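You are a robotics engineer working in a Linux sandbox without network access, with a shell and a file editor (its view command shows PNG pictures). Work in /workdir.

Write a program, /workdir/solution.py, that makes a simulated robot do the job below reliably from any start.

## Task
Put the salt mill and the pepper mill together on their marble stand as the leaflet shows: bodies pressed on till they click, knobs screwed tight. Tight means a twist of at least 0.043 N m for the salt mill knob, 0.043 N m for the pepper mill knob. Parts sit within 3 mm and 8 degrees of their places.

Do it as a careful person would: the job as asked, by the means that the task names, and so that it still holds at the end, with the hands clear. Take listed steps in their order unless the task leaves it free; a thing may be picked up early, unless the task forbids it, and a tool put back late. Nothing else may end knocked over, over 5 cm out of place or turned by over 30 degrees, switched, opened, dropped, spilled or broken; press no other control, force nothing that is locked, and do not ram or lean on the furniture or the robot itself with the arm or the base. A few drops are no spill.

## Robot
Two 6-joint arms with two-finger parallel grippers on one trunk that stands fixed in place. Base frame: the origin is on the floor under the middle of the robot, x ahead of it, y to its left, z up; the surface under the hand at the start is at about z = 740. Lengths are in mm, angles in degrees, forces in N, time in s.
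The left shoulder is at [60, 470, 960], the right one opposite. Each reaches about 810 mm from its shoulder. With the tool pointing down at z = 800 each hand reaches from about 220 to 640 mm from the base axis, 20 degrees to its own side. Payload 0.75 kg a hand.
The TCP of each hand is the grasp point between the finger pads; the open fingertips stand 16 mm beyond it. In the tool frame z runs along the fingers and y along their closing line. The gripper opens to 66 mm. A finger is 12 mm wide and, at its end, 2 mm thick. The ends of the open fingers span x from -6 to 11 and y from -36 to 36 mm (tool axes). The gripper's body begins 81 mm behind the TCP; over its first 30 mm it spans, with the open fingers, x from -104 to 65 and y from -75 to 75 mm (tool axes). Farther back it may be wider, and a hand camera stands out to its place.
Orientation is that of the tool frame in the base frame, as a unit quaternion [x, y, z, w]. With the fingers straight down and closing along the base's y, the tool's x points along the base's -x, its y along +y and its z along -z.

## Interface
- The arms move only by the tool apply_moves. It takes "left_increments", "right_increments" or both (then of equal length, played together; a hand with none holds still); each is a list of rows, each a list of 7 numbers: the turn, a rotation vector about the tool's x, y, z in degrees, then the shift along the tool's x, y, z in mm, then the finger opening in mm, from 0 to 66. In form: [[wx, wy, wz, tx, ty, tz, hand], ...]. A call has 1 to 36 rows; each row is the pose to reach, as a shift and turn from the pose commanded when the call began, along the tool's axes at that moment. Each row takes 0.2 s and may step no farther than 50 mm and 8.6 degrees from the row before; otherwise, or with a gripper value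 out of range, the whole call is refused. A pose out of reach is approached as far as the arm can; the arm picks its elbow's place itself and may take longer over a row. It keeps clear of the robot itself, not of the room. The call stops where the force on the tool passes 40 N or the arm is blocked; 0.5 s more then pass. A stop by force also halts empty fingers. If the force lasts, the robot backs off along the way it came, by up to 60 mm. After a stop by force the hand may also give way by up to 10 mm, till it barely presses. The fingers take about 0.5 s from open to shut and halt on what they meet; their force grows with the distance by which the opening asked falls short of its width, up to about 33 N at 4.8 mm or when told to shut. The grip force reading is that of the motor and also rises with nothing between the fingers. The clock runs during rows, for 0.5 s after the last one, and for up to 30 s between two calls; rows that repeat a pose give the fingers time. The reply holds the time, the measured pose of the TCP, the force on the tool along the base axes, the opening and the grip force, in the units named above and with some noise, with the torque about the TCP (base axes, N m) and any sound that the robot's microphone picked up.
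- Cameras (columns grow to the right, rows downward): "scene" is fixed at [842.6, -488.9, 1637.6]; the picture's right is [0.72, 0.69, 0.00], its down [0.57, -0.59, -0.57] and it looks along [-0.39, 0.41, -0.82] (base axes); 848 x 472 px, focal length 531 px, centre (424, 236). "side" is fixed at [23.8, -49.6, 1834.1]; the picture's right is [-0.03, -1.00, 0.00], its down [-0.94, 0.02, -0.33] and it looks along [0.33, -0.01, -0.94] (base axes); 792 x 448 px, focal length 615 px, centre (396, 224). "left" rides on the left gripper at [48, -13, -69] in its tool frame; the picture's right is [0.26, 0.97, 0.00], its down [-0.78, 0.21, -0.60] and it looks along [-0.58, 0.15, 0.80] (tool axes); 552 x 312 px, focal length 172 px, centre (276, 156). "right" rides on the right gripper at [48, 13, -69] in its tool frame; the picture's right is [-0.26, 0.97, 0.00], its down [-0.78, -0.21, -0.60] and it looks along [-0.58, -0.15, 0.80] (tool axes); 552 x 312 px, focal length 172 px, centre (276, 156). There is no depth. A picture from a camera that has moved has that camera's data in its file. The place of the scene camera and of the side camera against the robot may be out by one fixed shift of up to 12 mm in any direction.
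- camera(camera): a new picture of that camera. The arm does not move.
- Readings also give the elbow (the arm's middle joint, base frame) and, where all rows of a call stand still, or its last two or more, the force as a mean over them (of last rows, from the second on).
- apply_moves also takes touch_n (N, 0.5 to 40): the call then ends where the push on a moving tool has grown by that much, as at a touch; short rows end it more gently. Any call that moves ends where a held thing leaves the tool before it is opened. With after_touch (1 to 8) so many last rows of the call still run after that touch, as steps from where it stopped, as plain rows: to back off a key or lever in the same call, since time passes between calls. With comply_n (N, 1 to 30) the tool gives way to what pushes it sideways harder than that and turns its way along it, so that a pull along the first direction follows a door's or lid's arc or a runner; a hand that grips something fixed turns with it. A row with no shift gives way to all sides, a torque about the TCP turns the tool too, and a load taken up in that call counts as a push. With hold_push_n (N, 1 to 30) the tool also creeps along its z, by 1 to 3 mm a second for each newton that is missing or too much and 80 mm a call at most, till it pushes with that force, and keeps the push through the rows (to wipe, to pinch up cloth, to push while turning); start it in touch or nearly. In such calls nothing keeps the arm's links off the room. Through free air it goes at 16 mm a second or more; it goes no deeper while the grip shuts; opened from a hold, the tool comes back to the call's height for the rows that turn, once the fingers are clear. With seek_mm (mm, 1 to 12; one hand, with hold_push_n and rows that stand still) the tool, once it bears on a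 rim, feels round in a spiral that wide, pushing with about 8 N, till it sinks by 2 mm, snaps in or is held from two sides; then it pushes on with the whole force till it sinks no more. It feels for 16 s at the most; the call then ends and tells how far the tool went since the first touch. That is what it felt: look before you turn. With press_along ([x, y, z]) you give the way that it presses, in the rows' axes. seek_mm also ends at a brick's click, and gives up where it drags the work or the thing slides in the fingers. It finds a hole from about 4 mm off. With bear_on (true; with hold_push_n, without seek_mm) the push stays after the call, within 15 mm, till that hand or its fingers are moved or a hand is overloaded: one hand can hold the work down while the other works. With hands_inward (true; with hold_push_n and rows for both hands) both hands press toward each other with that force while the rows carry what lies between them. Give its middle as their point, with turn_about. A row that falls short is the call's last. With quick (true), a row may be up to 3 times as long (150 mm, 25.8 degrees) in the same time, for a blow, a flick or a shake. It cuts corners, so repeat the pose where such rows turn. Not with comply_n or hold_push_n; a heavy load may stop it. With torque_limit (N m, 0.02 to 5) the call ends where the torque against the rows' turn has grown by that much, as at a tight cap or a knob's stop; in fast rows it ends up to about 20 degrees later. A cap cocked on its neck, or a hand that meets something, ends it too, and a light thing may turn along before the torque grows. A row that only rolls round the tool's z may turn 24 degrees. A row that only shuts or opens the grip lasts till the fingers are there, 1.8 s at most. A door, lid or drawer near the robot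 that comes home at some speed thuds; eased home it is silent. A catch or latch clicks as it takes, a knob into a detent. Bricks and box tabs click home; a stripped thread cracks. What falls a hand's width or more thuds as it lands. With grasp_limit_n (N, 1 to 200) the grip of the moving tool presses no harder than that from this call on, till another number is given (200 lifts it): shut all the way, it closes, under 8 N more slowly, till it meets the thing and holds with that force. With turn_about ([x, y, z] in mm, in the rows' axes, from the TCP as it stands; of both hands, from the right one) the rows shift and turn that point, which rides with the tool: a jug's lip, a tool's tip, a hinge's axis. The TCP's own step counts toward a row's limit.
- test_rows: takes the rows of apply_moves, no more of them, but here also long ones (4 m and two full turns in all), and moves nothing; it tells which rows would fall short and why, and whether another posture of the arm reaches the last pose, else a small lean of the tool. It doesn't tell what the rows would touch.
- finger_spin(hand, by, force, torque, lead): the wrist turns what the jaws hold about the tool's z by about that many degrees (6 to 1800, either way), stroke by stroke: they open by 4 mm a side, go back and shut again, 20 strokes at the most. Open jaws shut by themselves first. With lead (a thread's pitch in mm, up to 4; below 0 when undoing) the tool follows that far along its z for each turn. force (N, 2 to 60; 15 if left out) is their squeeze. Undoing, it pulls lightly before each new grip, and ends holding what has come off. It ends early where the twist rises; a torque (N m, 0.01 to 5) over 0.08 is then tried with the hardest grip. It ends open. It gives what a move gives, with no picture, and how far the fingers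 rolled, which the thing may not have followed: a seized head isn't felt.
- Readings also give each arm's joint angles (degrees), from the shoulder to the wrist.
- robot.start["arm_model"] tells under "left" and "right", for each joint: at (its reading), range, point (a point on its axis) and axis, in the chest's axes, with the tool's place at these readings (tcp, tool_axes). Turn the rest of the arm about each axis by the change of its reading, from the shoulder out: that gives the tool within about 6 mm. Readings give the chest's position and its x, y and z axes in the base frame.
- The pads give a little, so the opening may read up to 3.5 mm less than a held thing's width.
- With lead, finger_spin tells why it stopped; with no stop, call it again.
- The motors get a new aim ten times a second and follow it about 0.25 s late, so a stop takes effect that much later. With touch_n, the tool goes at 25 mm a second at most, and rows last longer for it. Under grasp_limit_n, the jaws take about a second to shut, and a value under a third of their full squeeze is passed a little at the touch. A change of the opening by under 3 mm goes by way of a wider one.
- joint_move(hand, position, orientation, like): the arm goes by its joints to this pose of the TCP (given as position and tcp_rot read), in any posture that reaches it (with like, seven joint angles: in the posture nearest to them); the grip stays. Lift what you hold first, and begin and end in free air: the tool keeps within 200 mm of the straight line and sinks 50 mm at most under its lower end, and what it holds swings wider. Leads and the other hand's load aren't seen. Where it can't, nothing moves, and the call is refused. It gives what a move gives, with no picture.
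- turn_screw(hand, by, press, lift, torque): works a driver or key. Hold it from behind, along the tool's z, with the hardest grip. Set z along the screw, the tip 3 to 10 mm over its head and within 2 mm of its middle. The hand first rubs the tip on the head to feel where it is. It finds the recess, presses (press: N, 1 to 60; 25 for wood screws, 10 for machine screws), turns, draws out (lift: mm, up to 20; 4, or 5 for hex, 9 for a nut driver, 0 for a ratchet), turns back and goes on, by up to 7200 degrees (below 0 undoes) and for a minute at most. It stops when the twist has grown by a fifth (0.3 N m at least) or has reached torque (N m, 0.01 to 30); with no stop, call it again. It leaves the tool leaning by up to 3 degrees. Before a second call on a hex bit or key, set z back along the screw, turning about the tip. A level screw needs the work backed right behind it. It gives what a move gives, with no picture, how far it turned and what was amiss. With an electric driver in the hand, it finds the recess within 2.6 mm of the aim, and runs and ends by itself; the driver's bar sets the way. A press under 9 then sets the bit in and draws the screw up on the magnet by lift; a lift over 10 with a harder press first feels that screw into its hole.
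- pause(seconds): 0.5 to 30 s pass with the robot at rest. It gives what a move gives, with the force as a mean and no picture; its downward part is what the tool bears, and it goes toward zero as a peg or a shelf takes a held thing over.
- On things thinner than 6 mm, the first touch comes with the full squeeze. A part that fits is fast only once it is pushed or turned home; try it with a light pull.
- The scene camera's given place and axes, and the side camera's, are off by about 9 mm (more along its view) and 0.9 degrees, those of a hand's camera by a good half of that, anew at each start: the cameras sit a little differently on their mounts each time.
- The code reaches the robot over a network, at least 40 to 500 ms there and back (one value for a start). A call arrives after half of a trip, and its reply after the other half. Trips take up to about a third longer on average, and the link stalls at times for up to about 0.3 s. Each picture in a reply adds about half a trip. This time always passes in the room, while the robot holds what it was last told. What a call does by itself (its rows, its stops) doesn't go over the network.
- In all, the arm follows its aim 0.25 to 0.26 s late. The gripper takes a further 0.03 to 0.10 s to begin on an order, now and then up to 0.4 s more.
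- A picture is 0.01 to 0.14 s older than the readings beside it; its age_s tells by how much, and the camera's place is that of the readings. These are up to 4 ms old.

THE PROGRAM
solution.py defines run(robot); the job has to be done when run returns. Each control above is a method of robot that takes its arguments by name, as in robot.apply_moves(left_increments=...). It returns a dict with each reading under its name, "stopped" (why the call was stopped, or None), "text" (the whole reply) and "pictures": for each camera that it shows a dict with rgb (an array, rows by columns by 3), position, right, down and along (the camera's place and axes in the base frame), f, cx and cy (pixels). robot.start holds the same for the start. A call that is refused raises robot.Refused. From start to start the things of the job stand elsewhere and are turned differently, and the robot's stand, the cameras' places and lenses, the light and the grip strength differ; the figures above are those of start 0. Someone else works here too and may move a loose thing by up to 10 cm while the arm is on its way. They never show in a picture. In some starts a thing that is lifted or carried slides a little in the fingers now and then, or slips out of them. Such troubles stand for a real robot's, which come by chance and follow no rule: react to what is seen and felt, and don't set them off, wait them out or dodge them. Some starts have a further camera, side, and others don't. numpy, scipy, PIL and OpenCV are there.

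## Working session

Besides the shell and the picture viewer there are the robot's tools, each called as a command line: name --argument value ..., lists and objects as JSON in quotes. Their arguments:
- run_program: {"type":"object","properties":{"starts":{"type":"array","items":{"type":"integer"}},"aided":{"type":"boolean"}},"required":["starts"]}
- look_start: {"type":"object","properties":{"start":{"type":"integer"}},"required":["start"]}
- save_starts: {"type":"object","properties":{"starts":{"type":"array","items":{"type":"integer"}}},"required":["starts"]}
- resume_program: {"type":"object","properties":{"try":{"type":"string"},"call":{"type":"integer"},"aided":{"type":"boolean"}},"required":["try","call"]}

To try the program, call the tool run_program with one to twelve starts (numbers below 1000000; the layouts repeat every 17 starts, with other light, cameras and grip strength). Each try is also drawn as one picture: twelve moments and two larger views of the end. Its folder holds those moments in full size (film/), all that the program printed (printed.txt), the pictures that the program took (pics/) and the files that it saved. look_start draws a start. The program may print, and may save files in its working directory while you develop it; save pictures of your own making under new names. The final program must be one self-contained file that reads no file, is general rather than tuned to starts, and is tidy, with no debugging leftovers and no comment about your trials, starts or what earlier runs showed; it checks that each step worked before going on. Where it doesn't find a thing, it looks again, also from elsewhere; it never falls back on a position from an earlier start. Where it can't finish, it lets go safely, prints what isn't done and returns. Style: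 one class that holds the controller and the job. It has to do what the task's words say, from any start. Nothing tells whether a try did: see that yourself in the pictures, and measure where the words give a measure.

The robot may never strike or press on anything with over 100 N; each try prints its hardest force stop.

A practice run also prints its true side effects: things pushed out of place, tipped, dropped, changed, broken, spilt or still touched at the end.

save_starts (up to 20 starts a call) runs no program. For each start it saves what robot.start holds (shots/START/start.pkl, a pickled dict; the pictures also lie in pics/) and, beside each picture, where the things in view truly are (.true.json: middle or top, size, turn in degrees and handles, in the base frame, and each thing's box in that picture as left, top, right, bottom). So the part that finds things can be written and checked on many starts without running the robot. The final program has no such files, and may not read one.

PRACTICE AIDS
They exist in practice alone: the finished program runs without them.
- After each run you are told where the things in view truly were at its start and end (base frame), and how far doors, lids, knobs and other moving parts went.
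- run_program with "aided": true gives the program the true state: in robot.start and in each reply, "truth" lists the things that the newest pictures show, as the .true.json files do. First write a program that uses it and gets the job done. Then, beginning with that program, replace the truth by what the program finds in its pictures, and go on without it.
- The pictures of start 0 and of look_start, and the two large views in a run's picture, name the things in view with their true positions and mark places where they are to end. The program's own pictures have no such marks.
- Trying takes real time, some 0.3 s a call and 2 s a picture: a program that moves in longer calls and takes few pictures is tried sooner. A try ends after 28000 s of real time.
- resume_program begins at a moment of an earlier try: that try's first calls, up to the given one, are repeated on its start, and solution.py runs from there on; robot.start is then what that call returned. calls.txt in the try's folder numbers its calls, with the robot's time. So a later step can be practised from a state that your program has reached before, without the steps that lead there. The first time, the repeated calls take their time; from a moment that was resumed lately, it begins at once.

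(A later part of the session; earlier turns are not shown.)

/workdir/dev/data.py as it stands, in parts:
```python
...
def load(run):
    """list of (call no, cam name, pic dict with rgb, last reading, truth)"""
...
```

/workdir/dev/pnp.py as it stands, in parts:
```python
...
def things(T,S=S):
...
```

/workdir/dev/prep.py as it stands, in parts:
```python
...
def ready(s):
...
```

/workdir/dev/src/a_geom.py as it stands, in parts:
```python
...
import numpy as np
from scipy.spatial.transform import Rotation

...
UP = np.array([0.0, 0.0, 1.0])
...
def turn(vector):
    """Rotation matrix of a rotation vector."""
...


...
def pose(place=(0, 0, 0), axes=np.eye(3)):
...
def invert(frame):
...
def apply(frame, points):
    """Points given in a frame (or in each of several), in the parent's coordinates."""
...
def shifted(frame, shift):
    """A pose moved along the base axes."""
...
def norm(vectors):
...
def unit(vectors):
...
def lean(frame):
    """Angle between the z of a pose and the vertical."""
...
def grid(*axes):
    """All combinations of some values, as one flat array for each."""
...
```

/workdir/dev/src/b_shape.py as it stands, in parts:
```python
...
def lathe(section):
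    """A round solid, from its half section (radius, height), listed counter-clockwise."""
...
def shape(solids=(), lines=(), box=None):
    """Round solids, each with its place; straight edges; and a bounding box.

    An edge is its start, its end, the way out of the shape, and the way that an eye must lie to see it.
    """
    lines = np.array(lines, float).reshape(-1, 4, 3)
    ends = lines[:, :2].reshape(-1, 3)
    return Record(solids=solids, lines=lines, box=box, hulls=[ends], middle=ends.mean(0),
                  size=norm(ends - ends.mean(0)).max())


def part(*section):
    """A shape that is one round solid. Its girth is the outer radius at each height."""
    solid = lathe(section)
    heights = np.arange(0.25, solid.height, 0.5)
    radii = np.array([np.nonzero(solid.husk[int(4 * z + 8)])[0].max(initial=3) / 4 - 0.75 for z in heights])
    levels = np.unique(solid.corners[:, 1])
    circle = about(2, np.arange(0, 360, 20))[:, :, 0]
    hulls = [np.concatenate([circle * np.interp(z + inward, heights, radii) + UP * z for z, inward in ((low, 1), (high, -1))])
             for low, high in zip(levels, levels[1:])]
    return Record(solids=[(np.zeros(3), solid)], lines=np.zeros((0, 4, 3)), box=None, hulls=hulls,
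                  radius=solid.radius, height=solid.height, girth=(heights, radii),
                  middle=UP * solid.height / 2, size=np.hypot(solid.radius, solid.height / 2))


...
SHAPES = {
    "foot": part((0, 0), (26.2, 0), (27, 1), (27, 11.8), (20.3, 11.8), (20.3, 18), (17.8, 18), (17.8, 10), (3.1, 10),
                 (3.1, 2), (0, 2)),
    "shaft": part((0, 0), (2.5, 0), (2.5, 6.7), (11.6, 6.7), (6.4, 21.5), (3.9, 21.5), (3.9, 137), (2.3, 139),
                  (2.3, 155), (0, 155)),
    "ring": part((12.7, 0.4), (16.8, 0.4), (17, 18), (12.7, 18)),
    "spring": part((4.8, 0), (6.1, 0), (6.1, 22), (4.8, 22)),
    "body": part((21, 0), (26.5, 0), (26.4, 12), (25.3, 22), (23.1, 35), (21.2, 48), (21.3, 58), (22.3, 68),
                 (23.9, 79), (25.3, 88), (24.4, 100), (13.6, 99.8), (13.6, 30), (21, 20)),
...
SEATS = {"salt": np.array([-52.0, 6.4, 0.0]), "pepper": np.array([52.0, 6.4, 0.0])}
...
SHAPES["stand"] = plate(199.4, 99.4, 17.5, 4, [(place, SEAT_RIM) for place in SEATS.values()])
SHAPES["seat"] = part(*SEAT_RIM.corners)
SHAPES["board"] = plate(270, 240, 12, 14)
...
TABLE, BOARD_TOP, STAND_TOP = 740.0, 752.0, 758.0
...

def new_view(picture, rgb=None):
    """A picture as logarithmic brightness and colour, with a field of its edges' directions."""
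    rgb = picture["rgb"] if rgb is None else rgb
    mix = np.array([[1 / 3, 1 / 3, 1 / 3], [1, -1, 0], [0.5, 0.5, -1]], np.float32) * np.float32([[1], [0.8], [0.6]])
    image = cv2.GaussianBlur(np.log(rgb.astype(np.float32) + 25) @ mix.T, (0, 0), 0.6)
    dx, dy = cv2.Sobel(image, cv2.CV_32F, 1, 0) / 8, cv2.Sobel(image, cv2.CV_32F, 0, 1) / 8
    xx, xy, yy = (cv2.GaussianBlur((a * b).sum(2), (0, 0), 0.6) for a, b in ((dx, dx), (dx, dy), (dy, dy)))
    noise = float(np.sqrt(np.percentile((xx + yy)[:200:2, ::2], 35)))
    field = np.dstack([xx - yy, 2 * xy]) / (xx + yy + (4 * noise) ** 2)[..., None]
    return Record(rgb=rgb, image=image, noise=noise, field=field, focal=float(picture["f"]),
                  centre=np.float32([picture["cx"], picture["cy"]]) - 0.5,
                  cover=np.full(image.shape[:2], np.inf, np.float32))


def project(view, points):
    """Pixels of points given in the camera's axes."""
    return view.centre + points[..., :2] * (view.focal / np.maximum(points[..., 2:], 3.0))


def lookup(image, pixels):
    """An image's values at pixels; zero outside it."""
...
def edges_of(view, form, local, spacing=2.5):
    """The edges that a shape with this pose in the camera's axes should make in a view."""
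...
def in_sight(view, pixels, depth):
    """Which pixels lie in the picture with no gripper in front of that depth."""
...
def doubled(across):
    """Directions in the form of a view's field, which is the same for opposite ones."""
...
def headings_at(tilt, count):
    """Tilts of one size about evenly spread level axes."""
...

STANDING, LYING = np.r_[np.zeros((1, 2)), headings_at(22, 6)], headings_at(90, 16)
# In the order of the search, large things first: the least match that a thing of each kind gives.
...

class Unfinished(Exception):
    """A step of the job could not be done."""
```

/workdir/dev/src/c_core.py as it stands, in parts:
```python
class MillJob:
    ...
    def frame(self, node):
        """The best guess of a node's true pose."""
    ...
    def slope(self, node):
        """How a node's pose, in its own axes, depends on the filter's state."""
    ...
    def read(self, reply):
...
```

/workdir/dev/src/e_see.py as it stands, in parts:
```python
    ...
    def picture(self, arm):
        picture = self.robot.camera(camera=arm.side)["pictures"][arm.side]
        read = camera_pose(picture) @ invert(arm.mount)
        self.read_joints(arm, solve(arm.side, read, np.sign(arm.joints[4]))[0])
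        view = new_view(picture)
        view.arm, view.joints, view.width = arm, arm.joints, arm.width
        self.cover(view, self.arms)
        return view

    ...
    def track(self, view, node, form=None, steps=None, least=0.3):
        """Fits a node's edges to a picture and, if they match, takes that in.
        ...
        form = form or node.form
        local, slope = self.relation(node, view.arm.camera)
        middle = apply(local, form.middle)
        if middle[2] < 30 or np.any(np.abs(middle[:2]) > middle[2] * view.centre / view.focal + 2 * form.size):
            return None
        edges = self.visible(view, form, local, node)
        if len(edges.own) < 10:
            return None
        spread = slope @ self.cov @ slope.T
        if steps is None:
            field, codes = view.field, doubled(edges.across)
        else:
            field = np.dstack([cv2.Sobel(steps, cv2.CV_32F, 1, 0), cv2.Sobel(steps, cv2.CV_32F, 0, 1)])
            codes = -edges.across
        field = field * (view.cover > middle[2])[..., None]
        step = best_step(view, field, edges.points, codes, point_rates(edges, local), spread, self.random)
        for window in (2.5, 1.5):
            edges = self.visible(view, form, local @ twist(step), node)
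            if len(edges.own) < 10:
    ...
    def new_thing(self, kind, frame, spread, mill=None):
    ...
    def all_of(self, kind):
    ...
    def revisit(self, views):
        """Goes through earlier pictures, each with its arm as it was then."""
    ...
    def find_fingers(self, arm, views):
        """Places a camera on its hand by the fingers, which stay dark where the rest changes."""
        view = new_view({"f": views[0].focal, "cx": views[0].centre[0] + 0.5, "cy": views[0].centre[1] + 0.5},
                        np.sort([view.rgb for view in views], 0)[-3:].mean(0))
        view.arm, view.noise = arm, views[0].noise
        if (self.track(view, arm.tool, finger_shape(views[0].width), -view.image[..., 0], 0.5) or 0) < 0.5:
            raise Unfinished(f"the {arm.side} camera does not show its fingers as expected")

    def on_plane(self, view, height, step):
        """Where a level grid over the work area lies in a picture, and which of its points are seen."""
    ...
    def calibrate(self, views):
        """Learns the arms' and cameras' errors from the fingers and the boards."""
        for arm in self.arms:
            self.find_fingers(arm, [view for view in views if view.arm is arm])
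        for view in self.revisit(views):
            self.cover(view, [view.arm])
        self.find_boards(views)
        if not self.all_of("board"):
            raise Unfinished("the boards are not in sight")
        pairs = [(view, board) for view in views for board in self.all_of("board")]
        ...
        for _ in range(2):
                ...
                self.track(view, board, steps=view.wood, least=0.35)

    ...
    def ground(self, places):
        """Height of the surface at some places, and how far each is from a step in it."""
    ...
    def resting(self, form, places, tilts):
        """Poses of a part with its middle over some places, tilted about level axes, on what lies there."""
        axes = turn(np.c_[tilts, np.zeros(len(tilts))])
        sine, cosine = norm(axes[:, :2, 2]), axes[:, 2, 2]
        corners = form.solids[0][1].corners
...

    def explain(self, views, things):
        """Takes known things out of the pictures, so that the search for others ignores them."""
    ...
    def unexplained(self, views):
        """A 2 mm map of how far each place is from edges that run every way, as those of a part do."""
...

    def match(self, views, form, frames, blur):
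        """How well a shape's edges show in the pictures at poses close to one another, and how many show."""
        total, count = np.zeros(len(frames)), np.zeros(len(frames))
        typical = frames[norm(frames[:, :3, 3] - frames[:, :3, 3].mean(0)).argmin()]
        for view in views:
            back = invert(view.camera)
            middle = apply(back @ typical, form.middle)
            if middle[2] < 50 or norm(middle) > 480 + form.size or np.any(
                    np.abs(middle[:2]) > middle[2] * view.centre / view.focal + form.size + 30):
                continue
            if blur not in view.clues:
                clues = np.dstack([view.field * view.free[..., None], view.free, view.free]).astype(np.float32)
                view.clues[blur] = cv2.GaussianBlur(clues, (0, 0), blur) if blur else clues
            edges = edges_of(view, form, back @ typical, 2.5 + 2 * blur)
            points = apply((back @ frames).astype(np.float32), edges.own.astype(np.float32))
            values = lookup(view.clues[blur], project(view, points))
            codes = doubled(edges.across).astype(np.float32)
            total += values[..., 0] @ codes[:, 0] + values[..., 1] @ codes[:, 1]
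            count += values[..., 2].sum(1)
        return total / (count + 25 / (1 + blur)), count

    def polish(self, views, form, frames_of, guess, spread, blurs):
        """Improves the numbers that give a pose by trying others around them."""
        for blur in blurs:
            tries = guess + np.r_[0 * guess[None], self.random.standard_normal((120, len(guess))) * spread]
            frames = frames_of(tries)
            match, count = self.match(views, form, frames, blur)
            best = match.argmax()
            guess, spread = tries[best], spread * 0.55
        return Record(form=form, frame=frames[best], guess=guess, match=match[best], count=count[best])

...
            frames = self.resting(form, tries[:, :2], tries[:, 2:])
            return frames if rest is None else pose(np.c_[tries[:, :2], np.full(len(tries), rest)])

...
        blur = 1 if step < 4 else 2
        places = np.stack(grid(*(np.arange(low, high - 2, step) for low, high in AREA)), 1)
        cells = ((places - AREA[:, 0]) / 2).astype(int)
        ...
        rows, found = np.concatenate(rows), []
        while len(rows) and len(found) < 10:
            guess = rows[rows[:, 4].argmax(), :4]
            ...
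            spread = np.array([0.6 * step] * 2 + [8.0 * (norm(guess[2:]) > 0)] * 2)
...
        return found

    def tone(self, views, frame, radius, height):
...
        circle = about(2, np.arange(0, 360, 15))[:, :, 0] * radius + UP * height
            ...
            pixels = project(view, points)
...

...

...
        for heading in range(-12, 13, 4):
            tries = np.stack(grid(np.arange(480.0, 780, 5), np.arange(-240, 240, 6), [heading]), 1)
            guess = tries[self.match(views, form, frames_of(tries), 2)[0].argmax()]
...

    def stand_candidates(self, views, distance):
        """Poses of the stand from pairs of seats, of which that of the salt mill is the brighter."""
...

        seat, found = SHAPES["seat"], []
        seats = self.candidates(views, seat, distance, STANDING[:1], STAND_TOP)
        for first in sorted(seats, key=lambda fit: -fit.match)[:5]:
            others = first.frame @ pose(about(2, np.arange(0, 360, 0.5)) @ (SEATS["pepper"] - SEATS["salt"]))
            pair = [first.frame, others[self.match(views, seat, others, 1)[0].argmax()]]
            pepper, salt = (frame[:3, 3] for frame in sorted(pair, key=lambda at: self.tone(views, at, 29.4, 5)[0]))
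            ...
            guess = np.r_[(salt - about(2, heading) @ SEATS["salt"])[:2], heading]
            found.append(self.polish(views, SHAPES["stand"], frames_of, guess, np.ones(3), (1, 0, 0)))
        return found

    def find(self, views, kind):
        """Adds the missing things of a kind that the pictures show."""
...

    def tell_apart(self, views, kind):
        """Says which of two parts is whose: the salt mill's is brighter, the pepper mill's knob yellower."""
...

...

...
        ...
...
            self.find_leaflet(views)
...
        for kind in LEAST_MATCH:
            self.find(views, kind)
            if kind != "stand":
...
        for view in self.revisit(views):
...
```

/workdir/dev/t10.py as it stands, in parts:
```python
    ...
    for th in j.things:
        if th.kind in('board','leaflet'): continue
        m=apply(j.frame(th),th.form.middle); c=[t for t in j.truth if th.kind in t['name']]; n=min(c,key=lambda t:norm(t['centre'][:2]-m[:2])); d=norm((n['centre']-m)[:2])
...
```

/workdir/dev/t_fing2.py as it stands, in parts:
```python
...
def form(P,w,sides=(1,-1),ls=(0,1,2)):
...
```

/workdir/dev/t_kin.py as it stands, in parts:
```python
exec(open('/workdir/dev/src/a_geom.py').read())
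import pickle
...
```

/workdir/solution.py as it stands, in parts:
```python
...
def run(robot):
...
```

View /workdir/v/a.png

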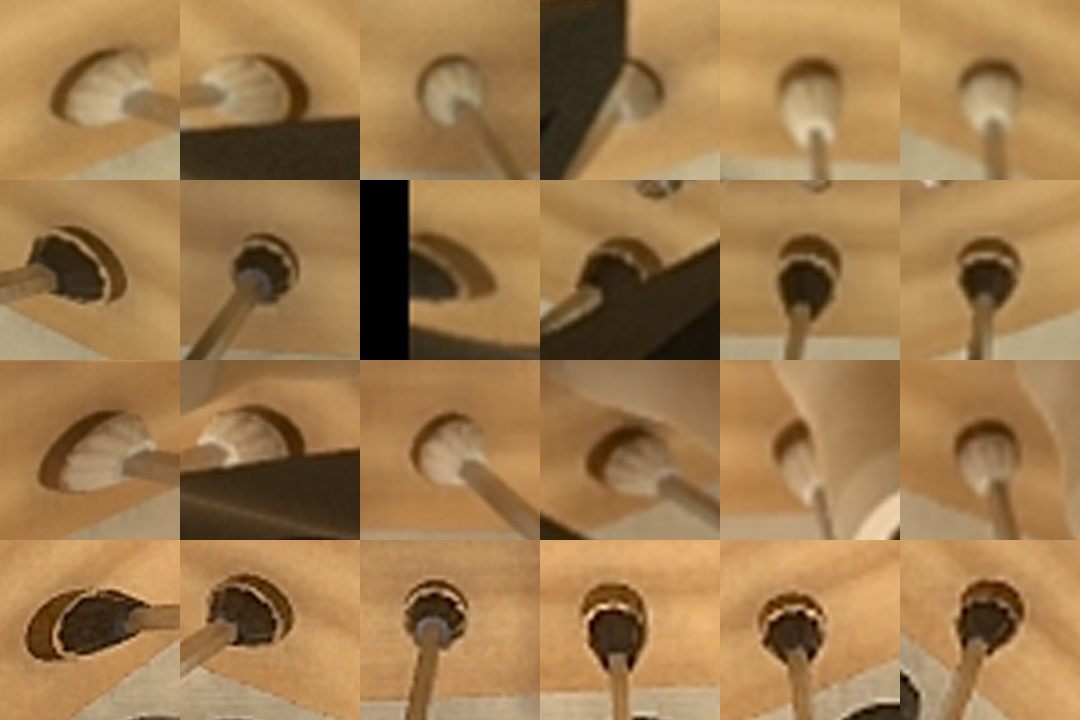

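```bash
cd /workdir/dev; python - <<'E'
p='src/b_shape.py'; s=open(p).read()
s=s.replace('''    "spring": part((4.8, 0), (6.1, 0), (6.1, 22), (4.8, 22)),
''','''    "spring": part((0, 0), (6.1, 0), (6.1, 22), (0, 22), coiled=True),
''')
s=s.replace('''def part(*section):
    """A shape that is one round solid. Its girth is the outer radius at each height."""
    solid = lathe(section)
''','''def part(*section, coiled=False):
    """A shape that is one round solid. Its girth is the outer radius at each height."""
    solid = lathe(section)
    if coiled:
        solid.bends = np.sign(solid.bends)
''')
s=s.replace('''box=None, hulls=hulls,''','''box=None, hulls=hulls, coiled=coiled,''')
s=s.replace('''box=box, hulls=[ends], middle''','''box=box, hulls=[ends], coiled=False, middle''')
s=s.replace('''SHAPES["seat"]''','''SHAPES["socket"] = part((0, 0), (14, 0), (14, 9), (0, 9))
SHAPES["seat"]''')
a=s.index('def new_view'); b=s.index('def project')
s=s[:a]+'''def new_view(rgb, focal, centre, **more):
    """A picture as logarithmic brightness and colour, with a field of its edges' directions."""
    mix = np.float32([[1 / 3, 1 / 3, 1 / 3], [0.8, -0.8, 0], [0.3, 0.3, -0.6]])
    image = cv2.GaussianBlur(np.log(rgb.astype(np.float32) + 25) @ mix.T, (0, 0), 0.6)
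    field, noise = edge_field(image)
    return Record(rgb=rgb, image=image, noise=noise, field=field, focal=focal, centre=centre,
                  cover=np.full(image.shape[:2], np.inf, np.float32), **more)


def edge_field(image, noise=None):
    """The direction of the edges at each pixel, as long as they are clear, and the image's noise."""
    dx, dy = cv2.Sobel(image, cv2.CV_32F, 1, 0) / 8, cv2.Sobel(image, cv2.CV_32F, 0, 1) / 8
    xx, xy, yy = (cv2.GaussianBlur((a * b).sum(2), (0, 0), 0.6) for a, b in ((dx, dx), (dx, dy), (dy, dy)))
    noise = noise or float(np.sqrt(np.percentile((xx + yy)[:200:2, ::2], 35)))
    return np.dstack([xx - yy, 2 * xy]) / (xx + yy + (4 * noise) ** 2)[..., None], noise


def coil_view(view, depth):
    """A view in which wire coils at about that depth are solid and bright, and plain edges are gone."""
    size = max(5, 2 * round(2.5 * view.focal / depth) + 1)
    disc, light = cv2.getStructuringElement(cv2.MORPH_ELLIPSE, (size, size)), view.image[..., 0].copy()
    busy = cv2.morphologyEx(light, cv2.MORPH_CLOSE, disc) - cv2.morphologyEx(light, cv2.MORPH_OPEN, disc)
    image = np.dstack([cv2.GaussianBlur(np.minimum(4 * busy, 1), (0, 0), 0.8) / np.float32(1.414)] * 2)
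    return Record(**{**vars(view), "image": image, "field": edge_field(image, 0.025)[0], "noise": 0.025, "clues": {}})


'''+s[b:]
a=s.index('STANDING, LYING'); b=s.index('class Unfinished')
s=s[:a]+'''STANDING = np.r_[np.zeros((1, 2)), headings_at(22, 6)]
REST_TILTS = {"foot": STANDING, "top": STANDING, "bush": STANDING, "shaft": headings_at(86, 36),
              "body": np.r_[STANDING, headings_at(90, 18)], "knob": np.r_[STANDING, headings_at(90, 8)],
              "ring": np.r_[STANDING, headings_at(90, 12)[:6]], "spring": np.r_[STANDING[:1], headings_at(90, 12)[:6]]}
AREA = np.array([[236, 740], [-630, 630]])


'''+s[b:]
open(p,'w').write(s)

p='src/e_see.py'; s=open(p).read()
s=s.replace('''        view = new_view(picture)
        view.arm, view.joints, view.width = arm, arm.joints, arm.width
''','''        view = new_view(picture["rgb"], float(picture["f"]), np.float32([picture["cx"], picture["cy"]]) - 0.5,
                        arm=arm, joints=arm.joints, width=arm.width)
''')
s=s.replace('''        view = new_view({"f": views[0].focal, "cx": views[0].centre[0] + 0.5, "cy": views[0].centre[1] + 0.5},
                        np.sort([view.rgb for view in views], 0)[-3:].mean(0))
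        view.arm, view.noise = arm, views[0].noise
''','''        brightest = np.sort([view.rgb for view in views], 0)[-3:].mean(0)
        view = new_view(brightest, views[0].focal, views[0].centre, arm=arm)
        view.noise = views[0].noise
''')
s=s.replace('''        spread = slope @ self.cov @ slope.T
        if steps is None:''','''        spread = slope @ self.cov @ slope.T
        view = coil_view(view, middle[2]) if form.coiled else view
        if steps is None:''')
s=s.replace('''    def candidates(self, views, form, distance, tilts, rest=None):
        """The best poses of a round shape among the places that are still unexplained."""
''','''    def candidates(self, views, kind, distance, tilts, rest=None):
        """The best poses of a round shape among the places that are still unexplained."""
''')
s=s.replace('''        step = float(np.clip(form.size / 6''','''        form = SHAPES[kind]
        step = float(np.clip(form.size / 6''')
s=s.replace("len(found) < 10","len(found) < 6")
s=s.replace("found.append(self.polish(views, form, frames_of, guess, spread, (1, 1, 1, 0, 0)))","found.append(self.polish(views, kind, frames_of, guess, spread, (1, 1, 1, 0, 0)))")
s=s.replace("def polish(self, views, form, frames_of","def polish(self, views, kind, frames_of")
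s=s.replace('''            match, count = self.match(views, form, frames, blur)
            best = match.argmax()''','''            match, count = self.match(views, SHAPES[kind], frames, blur)
            best = match.argmax()''')
s=s.replace("return Record(form=form, frame=frames[best], guess=guess, match=match[best], count=count[best])","return Record(kind=kind, frame=frames[best], match=match[best], evidence=count[best] * match[best] ** 2)")
s=s.replace('''        form, found = SHAPES["leaflet"], []
''','''        form, found = SHAPES["leaflet"], []
''').replace("found.append(self.polish(views, form, frames_of, guess, np.array([4, 4, 2.0]), (2, 1, 1, 0)))",'found.append(self.polish(views, "leaflet", frames_of, guess, np.array([4, 4, 2.0]), (2, 1, 1, 0)))')
s=s.replace('''        best = max(found, key=lambda fit: fit.match)
        if best.match > 0.35:
            self.explain(views, [self.new_thing("leaflet", best.frame, [2, 2, 2, 1, 1, 1])])
''','''        return found
''').replace("def find_leaflet(self, views):","def leaflet_candidates(self, views):")
s=s.replace("seats = self.candidates(views, seat, distance,",'seats = self.candidates(views, "seat", distance,').replace('self.polish(views, SHAPES["stand"], frames_of','self.polish(views, "stand", frames_of')
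a=s.index('    def find(self'); b=s.index('    def tell_apart')
s=s[:a]+'''    def missing(self, kind):
        return len(self.all_of(kind)) < (1 if kind in ("stand", "leaflet") else 2)

    def accept(self, views, fits, least):
        """Adds the fits that explain most and whose place no better one has taken. Gives the new things."""
        fits, added = sorted((fit for fit in fits if fit.match > least), key=lambda fit: -fit.evidence), []
        for fit in fits:
            if self.missing(fit.kind) and fit.evidence > 0.25 * fits[0].evidence:
                match, count = self.match(views, SHAPES[fit.kind], fit.frame[None], 0)
                if count[0] * match[0] ** 2 > 0.75 * fit.evidence:
                    loose = lean(fit.frame) > 1 or fit.kind == "shaft"
                    added.append(self.new_thing(fit.kind, fit.frame, [2, 2, 0.3 + loose] + [0.2 + 3 * loose] * 2 + [1]))
                    added[-1].match = fit.match
                    self.explain(views, added[-1:])
        return added

    def find_loose(self, views, kinds, least):
        """Lets the missing parts of some kinds compete for the unexplained places."""
        while any(self.missing(kind) for kind in kinds):
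            distance = self.unexplained(views)
            fits = [fit for kind in kinds if self.missing(kind)
                    for fit in self.candidates(views, kind, distance, REST_TILTS[kind])]
            if not self.accept(views, fits, least):
                break

'''+s[b:]
a=s.index('        if not self.all_of("leaflet"):'); b=s.index('        for view in self.revisit(views):\n            for thing in self.things[known:]')
s=s[:a]+'''        known = len(self.things)
        if self.missing("leaflet"):
            self.accept(views, self.leaflet_candidates(views), 0.35)
        if self.missing("stand"):
            self.accept(views, self.stand_candidates(views, self.unexplained(views)), 0.4)
        if self.missing("shaft"):
            fits = self.candidates(views, "shaft", self.unexplained(views), STANDING[:1], BOARD_TOP + 2)
            for shaft in self.accept(views, fits, 0.33):
                self.explain(views, [self.new_thing("socket", shifted(shaft.local, -2 * UP), [1, 1, 0.3, 0, 0, 0])])
        self.find_loose(views, ["shaft", "body", "foot", "top", "bush", "ring", "knob"], 0.28)
        if self.missing("spring"):
            self.find_loose([coil_view(view, 250) for view in views], ["spring"], 0.22)
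        for kind in REST_TILTS:
            self.tell_apart(views, kind)
'''+s[b:]
open(p,'w').write(s)
E
sed -i "s/in('board','leaflet')/in('board','leaflet','socket')/; s/ or d>7 / or d>10 /" t10.py
python t10.py 0 1 2 3 4 5 6 7 8 > /tmp/o1 2>&1 & python t10.py 9 10 11 12 13 14 15 16 > /tmp/o2 2>&1; wait; cat /tmp/o1 /tmp/o2 | cut -c1-260
```

```text
Still running in the background as job /tmp/bash_jobs.1000/59fa0278a3ae (pid 4049).
```

```bash
cat /tmp/o1 /tmp/o2 | cut -c1-260
```

```text
0 83s 22  -sta0.76 Psha0.64 Ssha0.56 Sfoo0.72 Pfoo0.76 Pbod0.78 Sbod0.67 Prin0.74 Srin0.75 Ptop0.80 Sbus0.62 Pbus0.64 Pkno0.60!(6,t0/0) Stop0.42 Skno0.38!(66,t0/0) Pspr0.37 Sspr0.34!(166,t0/0)
1 93s 22  -sta0.76 Psha0.66 Ssha0.52 Pfoo0.78 Pbod0.79 Sfoo0.65 Sbod0.65 Ptop0.84 Srin0.72 Prin0.72 Stop0.50 Sbus0.63 Pbus0.52 Pkno0.59 Skno0.41!(687,t0/0) Pspr0.34 Sspr0.25!(202,t0/0)
2 100s 22  -sta0.72 Psha0.58 Ssha0.46 Pbod0.82 Sfoo0.57 Pfoo0.70 Sbod0.57 Prin0.73 Ptop0.76 Srin0.62 Pbus0.60 Sbus0.43!(3,t17/11) Stop0.42 Skno0.48 Pkno0.54 Pspr0.38!(6,t106/90) Sspr0.30
3 104s 22  -sta0.71 Psha0.60 Ssha0.47 Pfoo0.78 Pbod0.81 Sfoo0.60 Ptop0.83 Sbod0.50 Prin0.70 Pbus0.55 Sbus0.57 Srin0.59 Stop0.39 Pkno0.57 Skno0.45 Pspr0.33 Sspr0.37
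4 107s 22  -sta0.73 Psha0.59 Ssha0.53 Pfoo0.73 Sfoo0.63 Sbod0.62 Pbod0.78 Prin0.68 Ptop0.78 Srin0.67 Stop0.50 Sbus0.51 Pkno0.59 Pbus0.59 Skno0.48!(5,t9/0) Pspr0.40 Sspr0.42
5 90s 22  -sta0.75 Psha0.60 Ssha0.49 Pfoo0.73 Sfoo0.70 Pbod0.81 Sbod0.65 Prin0.74 Srin0.67 Ptop0.80 Pbus0.63 Sbus0.60 Stop0.53 Pkno0.64 Skno0.47 Pspr0.29 Sspr0.24!(257,t0/0)
6 77s 22  -sta0.74 Psha0.56 Ssha0.54 Pbod0.73 Sfoo0.65 Pfoo0.61 Sbod0.61 Srin0.74 Prin0.71 Ptop0.79 Sbus0.66 Pbus0.56 Stop0.51 Skno0.61 Pkno0.56 Pspr0.46 Sspr0.34
7 104s 22  -sta0.77 Psha0.63 Ssha0.50 Sfoo0.74 Pbod0.77 Sbod0.70 Pfoo0.65 Prin0.67 Srin0.68 Ptop0.71 Pbus0.57 Sbus0.65 Skno0.58 Stop0.51 Pkno0.58 Pspr0.47 Sspr0.40
8 91s 22  -sta0.76 Ssha0.62 Psha0.54 Pfoo0.69 Sbod0.69 Pbod0.74 Prin0.69 Sfoo0.47!(144,t32/0) Srin0.64 Pbus0.59 Ptop0.78 Sbus0.64 Pkno0.65 Stop0.50!(135,t0/0) Skno0.54 Sspr0.47 Pspr0.39
9 86s 22  -sta0.74 Psha0.55 Ssha0.49 Pbod0.83 Sfoo0.67!(3,t0/0) Pfoo0.66!(272,t13/0) Prin0.73 Sbod0.61 Pbus0.61 Srin0.62 Ptop0.61!(6,t0/0) Sbus0.57 Stop0.48!(186,t10/0) Pkno0.54 Skno0.36!(186,t0/0) Pspr0.36 Sspr0.22!(182,t126/0)
10 88s 22  -sta0.72 Psha0.53 Ssha0.53 Pfoo0.72 Pbod0.76 Sfoo0.64 Srin0.70 Sbod0.61 Prin0.65 Ptop0.77 Sbus0.56 Stop0.51 Skno0.60 Pbus0.49 Pkno0.59 Sspr0.41 Pspr0.22!(0,t104/0)
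11 98s 22  -sta0.81 Psha0.62 Ssha0.51 Pfoo0.81 Sfoo0.66 Sbod0.74 Pbod0.83 Pbus0.65 Stop0.70 Srin0.68 Prin0.66 Ptop0.73 Sbus0.61 Skno0.62 Pkno0.60 Pspr0.50!(3,t99/90) Sspr0.49
12 101s 22  -sta0.70 Psha0.57 Ssha0.47 Sfoo0.74!(3,t0/0) Pbod0.81 Pfoo0.62!(278,t22/0) Sbod0.58 Prin0.75 Srin0.61 Sbus0.53 Stop0.54 Ptop0.56!(95,t35/0) Pbus0.51!(4,t0/11) Skno0.57 Pkno0.50 Pspr0.35 Sspr0.29
13 91s 22  -sta0.70 Psha0.53 Ssha0.40 Pfoo0.69 Pbod0.71 Prin0.66 Sfoo0.52 Sbod0.68 Srin0.60 Ptop0.75 Sbus0.51 Pbus0.48 Pkno0.53 Stop0.30 Skno0.50 Sspr0.38 Pspr0.39
14 153s 21  -sta0.72 Psha0.62 Ssha0.46 Pbod0.79 Sfoo0.66!(4,t0/0) Pfoo0.48!(234,t0/0) Srin0.61 Pbus0.63 Sbus0.55!(284,t4/0) Prin0.46!(120,t90/0) Pkno0.54 Ptop0.36!(5,t0/0) Stop0.34!(320,t0/0) Skno0.40!(430,t0/0) Sbod0.47!(303,t101/0) -spr0.39
15 112s 22  -sta0.72 Psha0.56 Ssha0.48 Pfoo0.79 Pbod0.72 Ptop0.79 Srin0.67 Sfoo0.50 Prin0.69 Sbod0.42 Sbus0.60 Pbus0.46 Stop0.48 Pkno0.62 Skno0.45 Sspr0.43 Pspr0.42
16 92s 22  -sta0.70 Ssha0.49 Psha0.52 Sfoo0.61 Pbod0.64 Srin0.67 Pfoo0.64!(102,t30/0) Sbod0.70 Pbus0.64 Prin0.70 Sbus0.60 Stop0.47 Pkno0.61 Ptop0.53!(102,t0/0) Skno0.47 Sspr0.37 Pspr0.40
```

```bash
cd /workdir/dev; cat > t16.py <<'E'
from prep import *
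import collections
R=collections.defaultdict(list)
for s in range(17):
    j,V=ready(s)
    for v in V:
        px,seen=j.on_plane(v,TABLE,10); val=lookup(v.image,px)[seen]; ok=(lookup(v.wood,px)[seen]<.07)&(val[:,0]>np.percentile(val[:,0],75)-.45)
        v.image=v.image-np.median(val[ok],0).astype(np.float32)
    for k,n,f,m in pickle.load(open(f'/tmp/gt{s}.pkl','rb')):
        if k=='ring' and 'spring' in n: continue
        form=SHAPES[k]; h={'foot':12,'top':26,'bush':16,'ring':18,'knob':13,'body':50,'spring':11}[k]
        r={'foot':23,'top':18,'bush':12,'ring':15,'knob':5,'body':12,'spring':3}[k]
        R[n].append(j.tone(V,f,r,h))
    for kind,mill,f in pickle.load(open(f'/tmp/lay{s}.pkl','rb'))['things']:
        if kind=='knob' and mill=='pepper' and s not in(14,): R['gold'].append(j.tone(V,f,5,13))
for n in sorted(R): a=np.array(R[n]); print('%-18s'%n,a.min(0),a.max(0))
E
python t16.py
```

```text
gold               [-0.88  0.03  0.02] [-0.26  0.22  0.44]
mill bush          [-0.51 -0.03 -0.07] [-0.13  0.01 -0.01]
mill spring        [-0.69 -0.02 -0.04] [-0.26  0.06  0.07]
pepper burr ring   [-0.98 -0.02 -0.06] [-0.48  0.06  0.03]
pepper mill body   [-1.18  0.04  0.02] [-0.91  0.14  0.13]
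pepper mill foot   [-1.33 -0.03 -0.08] [-0.74  0.01 -0.01]
pepper mill knob   [-0.61  0.1   0.33] [-0.55  0.12  0.36]
pepper mill top    [-1.15  0.08  0.04] [-0.92  0.12  0.08]
salt burr ring     [-0.04 -0.04 -0.06] [ 0.25  0.01 -0.  ]
salt mill body     [-0.41 -0.01 -0.02] [0.11 0.09 0.14]
salt mill foot     [-0.   -0.03 -0.04] [ 0.16 -0.   -0.01]
salt mill knob     [-0.33 -0.02 -0.05] [-0.1   0.05  0.05]
salt mill top      [ 0.01 -0.02 -0.03] [0.27 0.   0.  ]
```

```bash
cd /workdir/dev; python - <<'E'
p='src/a_geom.py'; s=open(p).read()
s=s.replace("from scipy.spatial.transform import Rotation","from scipy.optimize import LinearConstraint, milp\nfrom scipy.spatial import cKDTree\nfrom scipy.spatial.transform import Rotation")
open(p,'w').write(s)
p='src/b_shape.py'; s=open(p).read()
s=s.replace('''AREA = np.array''','''# Radius and height of a circle on each part; its brightness and yellowness against the table, for each mill.
TONES = {"foot": ((23, 12), (0.08, -0.02), (-1.03, -0.04)), "shaft": ((7, 15), (-0.1, 0.05), (-0.9, 0.03)),
         "ring": ((15, 18), (0.1, -0.03), (-0.73, -0.02)), "spring": ((3, 11), (-0.47, 0.02), (-0.47, 0.02)),
         "body": ((12, 50), (-0.15, 0.06), (-1.05, 0.07)), "bush": ((12, 16), (-0.32, -0.04), (-0.32, -0.04)),
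         "top": ((18, 26), (0.14, -0.01), (-1.03, 0.06)), "knob": ((5, 13), (-0.22, 0.0), (-0.57, 0.35))}
AREA = np.array''')
open(p,'w').write(s)
p='src/e_see.py'; s=open(p).read()
a=s.index('    def match('); b=s.index('    def tone(')
s=s[:a]+'''    def match(self, views, form, frames, blur):
        """How well a shape's edges show in the nearest pictures, at poses close to one another."""
        total, count = 0, 25 / (1 + blur) + np.zeros(len(frames))
        typical = frames[norm(frames[:, :3, 3] - frames[:, :3, 3].mean(0)).argmin()]
        backs = invert(np.array([view.camera for view in views]))
        middles, used = apply(backs @ typical, form.middle), 0
        for i in np.argsort(norm(middles)):
            view, middle = views[i], middles[i]
            if middle[2] < 50 or np.any(np.abs(middle[:2]) > middle[2] * view.centre / view.focal + form.size + 20):
                continue
            if used > 6 and form.box is None or norm(middle) > 480 + form.size:
                break
            if blur not in view.clues:
                clues = np.dstack([view.field * view.free[..., None], view.free, view.free]).astype(np.float32)
                view.clues[blur] = cv2.GaussianBlur(clues, (0, 0), blur) if blur else clues
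            edges = edges_of(view, form, backs[i] @ typical, 2.5 + 2 * blur)
            points = apply((backs[i] @ frames).astype(np.float32), edges.own.astype(np.float32))
            values = lookup(view.clues[blur], project(view, points))
            codes = doubled(edges.across).astype(np.float32)
            total += values[..., 0] @ codes[:, 0] + values[..., 1] @ codes[:, 1]
            count += values[..., 2].sum(1)
            used += np.percentile(values[..., 2].mean(1), 25) ** 2
        return total / count

    def polish(self, views, kind, frames_of, guess, spread, blurs):
        """Improves the numbers that give a pose by trying others around them."""
        for blur in blurs:
            tries = guess + np.r_[0 * guess[None], self.random.standard_normal((100, len(guess))) * spread]
            frames = frames_of(tries)
            match = self.match(views, SHAPES[kind], frames, blur)
            guess, spread = tries[match.argmax()], spread * 0.6
        return Record(kind=kind, frame=frames[match.argmax()], match=match.max())

    def candidates(self, views, kind, distance, tilts, rest=None):
        """The best poses of a round shape among the places that are still unexplained."""
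        def frames_of(tries):
            if rest is not None:
                return pose(np.c_[tries[:, :2], np.full(len(tries), rest)])
            return self.resting(form, tries[:, :2], tries[:, 2:])

        form = SHAPES[kind]
        step = float(np.clip(form.size / 6, 2.5, 5)) if rest is None else 3.0
        places = np.stack(grid(*(np.arange(low, high - 2, step) for low, high in AREA)), 1)
        cells = ((places - AREA[:, 0]) / 2).astype(int)
        places = places[distance[cells[:, 0], cells[:, 1]] < 0.55 * form.size]
        tiles = np.unique(places // 100, axis=0, return_inverse=True)[1].ravel()
        rows, found = [np.zeros((0, 5))], []
        for tile in np.unique(tiles):
            for tilt in tilts:
                here = places[tiles == tile]
                if 5 < norm(tilt) < 70:
                    here = here[self.ground(here)[1] < form.radius + 2]
                if len(here):
                    guesses = np.c_[here, np.tile(tilt, (len(here), 1))]
                    rows.append(np.c_[guesses, self.match(views, form, frames_of(guesses), 1 if step < 4 else 2)])
        rows = np.concatenate(rows)
        for low, high in ((0, 5), (5, 70), (70, 181)):
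            alike = rows[(norm(rows[:, 2:4]) >= low) & (norm(rows[:, 2:4]) < high)]
            for _ in range(14):
                if len(alike) and alike[:, 4].max() > 0.07:
                    guess = alike[alike[:, 4].argmax(), :4]
                    alike = alike[norm(alike[:, :2] - guess[:2]) > 0.8 * form.size]
                    spread = np.array([0.6 * step] * 2 + [8.0 * (low > 0)] * 2)
                    found.append(self.polish(views, kind, frames_of, guess, spread, (1, 1, 1, 0, 0)))
        return found

'''+s[b:]
s=s.replace('''        axes = turn(np.c_[tilts, np.zeros(len(tilts))])
''','''        tilts = np.where(np.abs(norm(tilts)[:, None] - 90) < 30, unit(tilts) * form.lying, tilts)
        axes = turn(np.c_[tilts, np.zeros(len(tilts))])
''')
s=s.replace('''            values.append(lookup(view.image, pixels[None])[0][in_sight(view, pixels, 1e6) & (points[:, 2] > 50)])
        return np.concatenate(values).mean(0)''','''            seen = (lookup(view.free, pixels[None])[0] > 0) & (points[:, 2] > 50) & (norm(points) < 480)
            values += list(lookup(view.image, pixels[None])[0][seen] - view.table)
        return np.mean(values or [np.zeros(3)], 0)''').replace('"""Mean brightness and colour on a circle round the z of a pose."""','"""Mean brightness and colour, against the table\'s, on a circle round the z of a pose."""')
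s=s.replace("tries[self.match(views, form, frames_of(tries), 2)[0].argmax()]","tries[self.match(views, form, frames_of(tries), 2).argmax()]").replace("self.match(views, seat, others, 1)[0].argmax()","self.match(views, seat, others, 1).argmax()")
a=s.index('    def missing(')
s=s[:a]+'''    def thing(self, kind, mill=None):
        return next((thing for thing in self.things if (thing.kind, thing.mill) == (kind, mill)), None)

    def missing(self):
        """Kind and mill of each thing whose place is not known."""
        wanted = [("leaflet", None), ("stand", None)] + [(kind, mill) for kind in TONES for mill in SEATS]
        return [name for name in wanted if not self.thing(*name)]

    def merit(self, views, fit, mill):
        """How likely a fit is to be that mill's part, by its edges, its colour and how it lies."""
        if mill is None:
            return fit.match - 0.35
        circle, *tones = TONES[fit.kind]
        light, yellow = self.tone(views, fit.frame, *circle)[[0, 2]] - tones[list(SEATS).index(mill)]
        own_side = 1e-5 * fit.frame[1, 3] * (1 if mill == "salt" else -1)
        return (fit.match - (0.17 if fit.kind == "spring" else 0.25) - 0.04 * (lean(fit.frame) > 1) + own_side
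                - max(abs(light) - 0.27, 0) - 2 * max(abs(yellow) - 0.11, 0))

    def choose(self, views, fits):
        """Adds, for the missing things, the fits that are best together and do not overlap."""
        options = [(self.merit(views, fit, mill), fit, mill) for fit in fits
                   for kind, mill in self.missing() if kind == fit.kind]
        options = [option for option in options if option[0] > 0]
        if not options:
            return []
        merits, fits, mills = zip(*options)
        axes = np.array([apply(fit.frame, np.outer([0.4, 1, 1.6], SHAPES[fit.kind].middle)) for fit in fits])
        radii = np.array([getattr(SHAPES[fit.kind], "radius", 0) for fit in fits])
        gaps = norm(axes[:, None, :, None] - axes[None, :, None]).min((2, 3))
        rivals = np.eye(len(fits))[np.argwhere(np.triu(gaps < 0.8 * (radii[:, None] + radii), 1))].sum(1)
        namesakes = [[(fit.kind, mill) == name for fit, mill in zip(fits, mills)] for name in self.missing()]
        chosen = milp(-np.array(merits), integrality=1, constraints=LinearConstraint(np.r_[rivals, namesakes], ub=1)).x
        added = []
        for i in np.flatnonzero(chosen > 0.5):
            loose = lean(fits[i].frame) > 1 or fits[i].kind == "shaft"
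            spread = [2, 2, 0.3 + loose, 0.2 + 3 * loose, 0.2 + 3 * loose, 1]
            added.append(self.new_thing(fits[i].kind, fits[i].frame, spread, mills[i]))
            added[-1].match = merits[i]
        self.explain(views, added)
        return added

    def find_things(self, views):
        """Searches the pictures for all that is missing, then fits the new things to them."""
        for view in views:
            view.free = cv2.erode(np.isinf(view.cover).astype(np.uint8), np.ones((3, 3)), borderValue=0)
            pixels, seen = self.on_plane(view, TABLE, 10)
            bare = lookup(view.image, pixels)[seen]
            bare = bare[bare[:, 0] > np.percentile(bare[:, 0], 75) - 0.45]
            view.table = np.median(bare[bare[:, 1] < np.percentile(bare[:, 1], 10) + 0.06], 0)
        self.explain(views, [thing for thing in self.things if thing.kind != "board"])
        known, kinds = len(self.things), {kind for kind, _ in self.missing()}
        if "leaflet" in kinds:
            self.choose(views, self.leaflet_candidates(views))
        if "stand" in kinds:
            self.choose(views, self.stand_candidates(views, self.unexplained(views)))
        if "shaft" in kinds:
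            fits = self.candidates(views, "shaft", self.unexplained(views), STANDING[:1], BOARD_TOP + 2)
            for shaft in self.choose(views, [fit for fit in fits if fit.match > 0.33]):
                self.explain(views, [self.new_thing("socket", shifted(shaft.local, -2 * UP), [1, 1, 0.3, 0, 0, 0])])
        distance, fits = self.unexplained(views), []
        for kind, tilts in REST_TILTS.items():
            if kind in dict(self.missing()):
                shown = [coil_view(view, 250) for view in views] if SHAPES[kind].coiled else views
                fits += self.candidates(shown, kind, distance, tilts)
        self.choose(views, fits)
        for view in self.revisit(views):
            for thing in self.things[known:]:
                self.track(view, thing)
'''
open(p,'w').write(s)
p='src/b_shape.py'; s=open(p).read()
s=s.replace("def part(*section, coiled=False):","def part(*section, coiled=False, lying=90.0):").replace("hulls=hulls, coiled=coiled,","hulls=hulls, coiled=coiled, lying=lying,")
s=s.replace("(2.3, 155), (0, 155)),","(2.3, 155), (0, 155), lying=93.6),").replace('headings_at(86, 36)','headings_at(90, 36)')
open(p,'w').write(s)
E
python t10.py 0 1 2 8 9 > /tmp/o1 2>&1 & python t10.py 12 13 14 16 5 > /tmp/o2 2>&1; wait; cat /tmp/o1 /tmp/o2 | cut -c1-260
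```

```text
0 76s 22  -sta0.41 Psha0.39 Ssha0.32 Pfoo0.51 Sfoo0.46 Ptop0.55 Stop0.18 Pbus0.40 Sbus0.37 Pbod0.54 Sbod0.42 Skno0.35 Pkno0.27 Prin0.49 Srin0.50 Sspr0.31 Pspr0.21
1 101s 22  -sta0.41 Psha0.41 Ssha0.27 Pfoo0.53 Sfoo0.40 Ptop0.59 Stop0.14 Sbus0.38 Pbus0.22 Pbod0.54 Sbod0.40 Pkno0.34 Skno0.22 Srin0.48 Prin0.47 Pspr0.31 Sspr0.17
2 75s 22  -sta0.37 Psha0.34 Ssha0.21 Pfoo0.45 Sfoo0.29 Stop0.18 Ptop0.48 Pbus0.35 Sbus0.16 Pbod0.57 Sbod0.32 Pkno0.29 Skno0.23 Prin0.47 Srin0.37 Sspr0.11 Pspr0.12
8 97s 22  -sta0.41 Ssha0.37 Psha0.28 Pfoo0.44 Sfoo0.38 Ptop0.53 Stop0.44 Sbus0.36 Pbus0.33 Pbod0.49 Sbod0.44 Pkno0.40 Skno0.29 Prin0.43 Srin0.36 Sspr0.31 Pspr0.23
9 129s 22  -sta0.39 Psha0.30 Ssha0.24 Pfoo0.45 Sfoo0.24 Ptop0.53 Stop0.36 Pbus0.36 Sbus0.32 Pbod0.59 Sbod0.36 Pkno0.27 Skno0.22 Prin0.45 Srin0.33 Sspr0.21 Pspr0.19
12 77s 22  -sta0.35 Psha0.33 Ssha0.22 Pfoo0.51 Sfoo0.32 Ptop0.54 Stop0.29 Pbus0.27!(4,t0/11) Sbus0.28 Pbod0.57 Sbod0.29 Skno0.31 Pkno0.25 Prin0.50 Srin0.36 Pspr0.19 Sspr0.12
13 97s 22  -sta0.35 Psha0.29 Ssha0.16 Pfoo0.48 Sfoo0.19!(410,t0/0) Stop0.22!(198,t0/17) Ptop0.46 Sbus0.27 Pbus0.23 Pbod0.46 Sbod0.43 Skno0.25 Pkno0.28 Prin0.40 Srin0.35 Sspr0.25 Pspr0.20
14 86s 22  -sta0.37 Psha0.37 Ssha0.21 Pfoo0.41 Sfoo0.26 Ptop0.56 Stop0.11 Pbus0.38 Sbus0.24 Pbod0.54 Sbod0.20 Pkno0.29 Skno0.18 Srin0.37 Prin0.24!(8,t0/31) Pspr0.34 Sspr0.22
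16 109s 22  -sta0.35 Psha0.27 Ssha0.24 Pfoo0.48 Sfoo0.36 Ptop0.52 Stop0.13!(4,t13/21) Pbus0.39 Sbus0.35 Pbod0.39 Sbod0.45 Pkno0.37 Skno0.22 Prin0.45 Srin0.45 Pspr0.23 Sspr0.20
5 123s 22  -sta0.40 Psha0.35 Ssha0.24 Pfoo0.45 Sfoo0.45 Ptop0.55 Stop0.29 Pbus0.38 Sbus0.35 Pbod0.56 Sbod0.40 Pkno0.39 Skno0.22 Prin0.48 Srin0.43 Pspr0.13 Sspr0.07
```

```bash
cd /workdir/dev; cat > t17.py <<'E'
from prep import *
import cProfile,pstats
j,V=ready(9); cProfile.run('j.find_things(V)','/tmp/p'); pstats.Stats('/tmp/p').sort_stats('cumtime').print_stats(22)
E
python t17.py | cut -c1-130 | grep -v '^$' | head -28
```

```text
Wed Dec 23 21:50:13 2026    /tmp/p
         33334506 function calls (33296657 primitive calls) in 140.356 seconds
   Ordered by: cumulative time
   List reduced from 379 to 22 due to restriction <22>
   ncalls  tottime  percall  cumtime  percall filename:lineno(function)
     5437    7.412    0.001  120.438    0.022 mill:927(match)
        9    1.492    0.166  120.290   13.366 mill:960(candidates)
    50383    3.174    0.000   60.576    0.001 mill:406(edges_of)
    50383    3.880    0.000   51.006    0.001 mill:284(outline)
    49963   12.986    0.000   41.310    0.001 mill:211(lathe_outline)
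      278    0.119    0.000   29.853    0.107 mill:951(polish)
   212638   13.675    0.000   13.675    0.000 mill:394(project)
    70575    0.549    0.000   13.582    0.000 mill:399(lookup)
    70575   12.560    0.000   12.560    0.000 {remap}
   180433   11.315    0.000   11.830    0.000 mill:56(apply)
      400    0.552    0.001    8.231    0.021 mill:763(track)
  1157653    7.650    0.000    7.650    0.000 {method 'reduce' of 'numpy.ufunc' objects}
        1    0.001    0.001    7.176    7.176 mill:1016(stand_candidates)
   651172    0.705    0.000    6.004    0.000 {method 'sum' of 'numpy.ndarray' objects}
   199852    0.742    0.000    6.000    0.000 mill:232(<genexpr>)
        1    0.011    0.011    5.756    5.756 mill:1004(leaflet_candidates)
```

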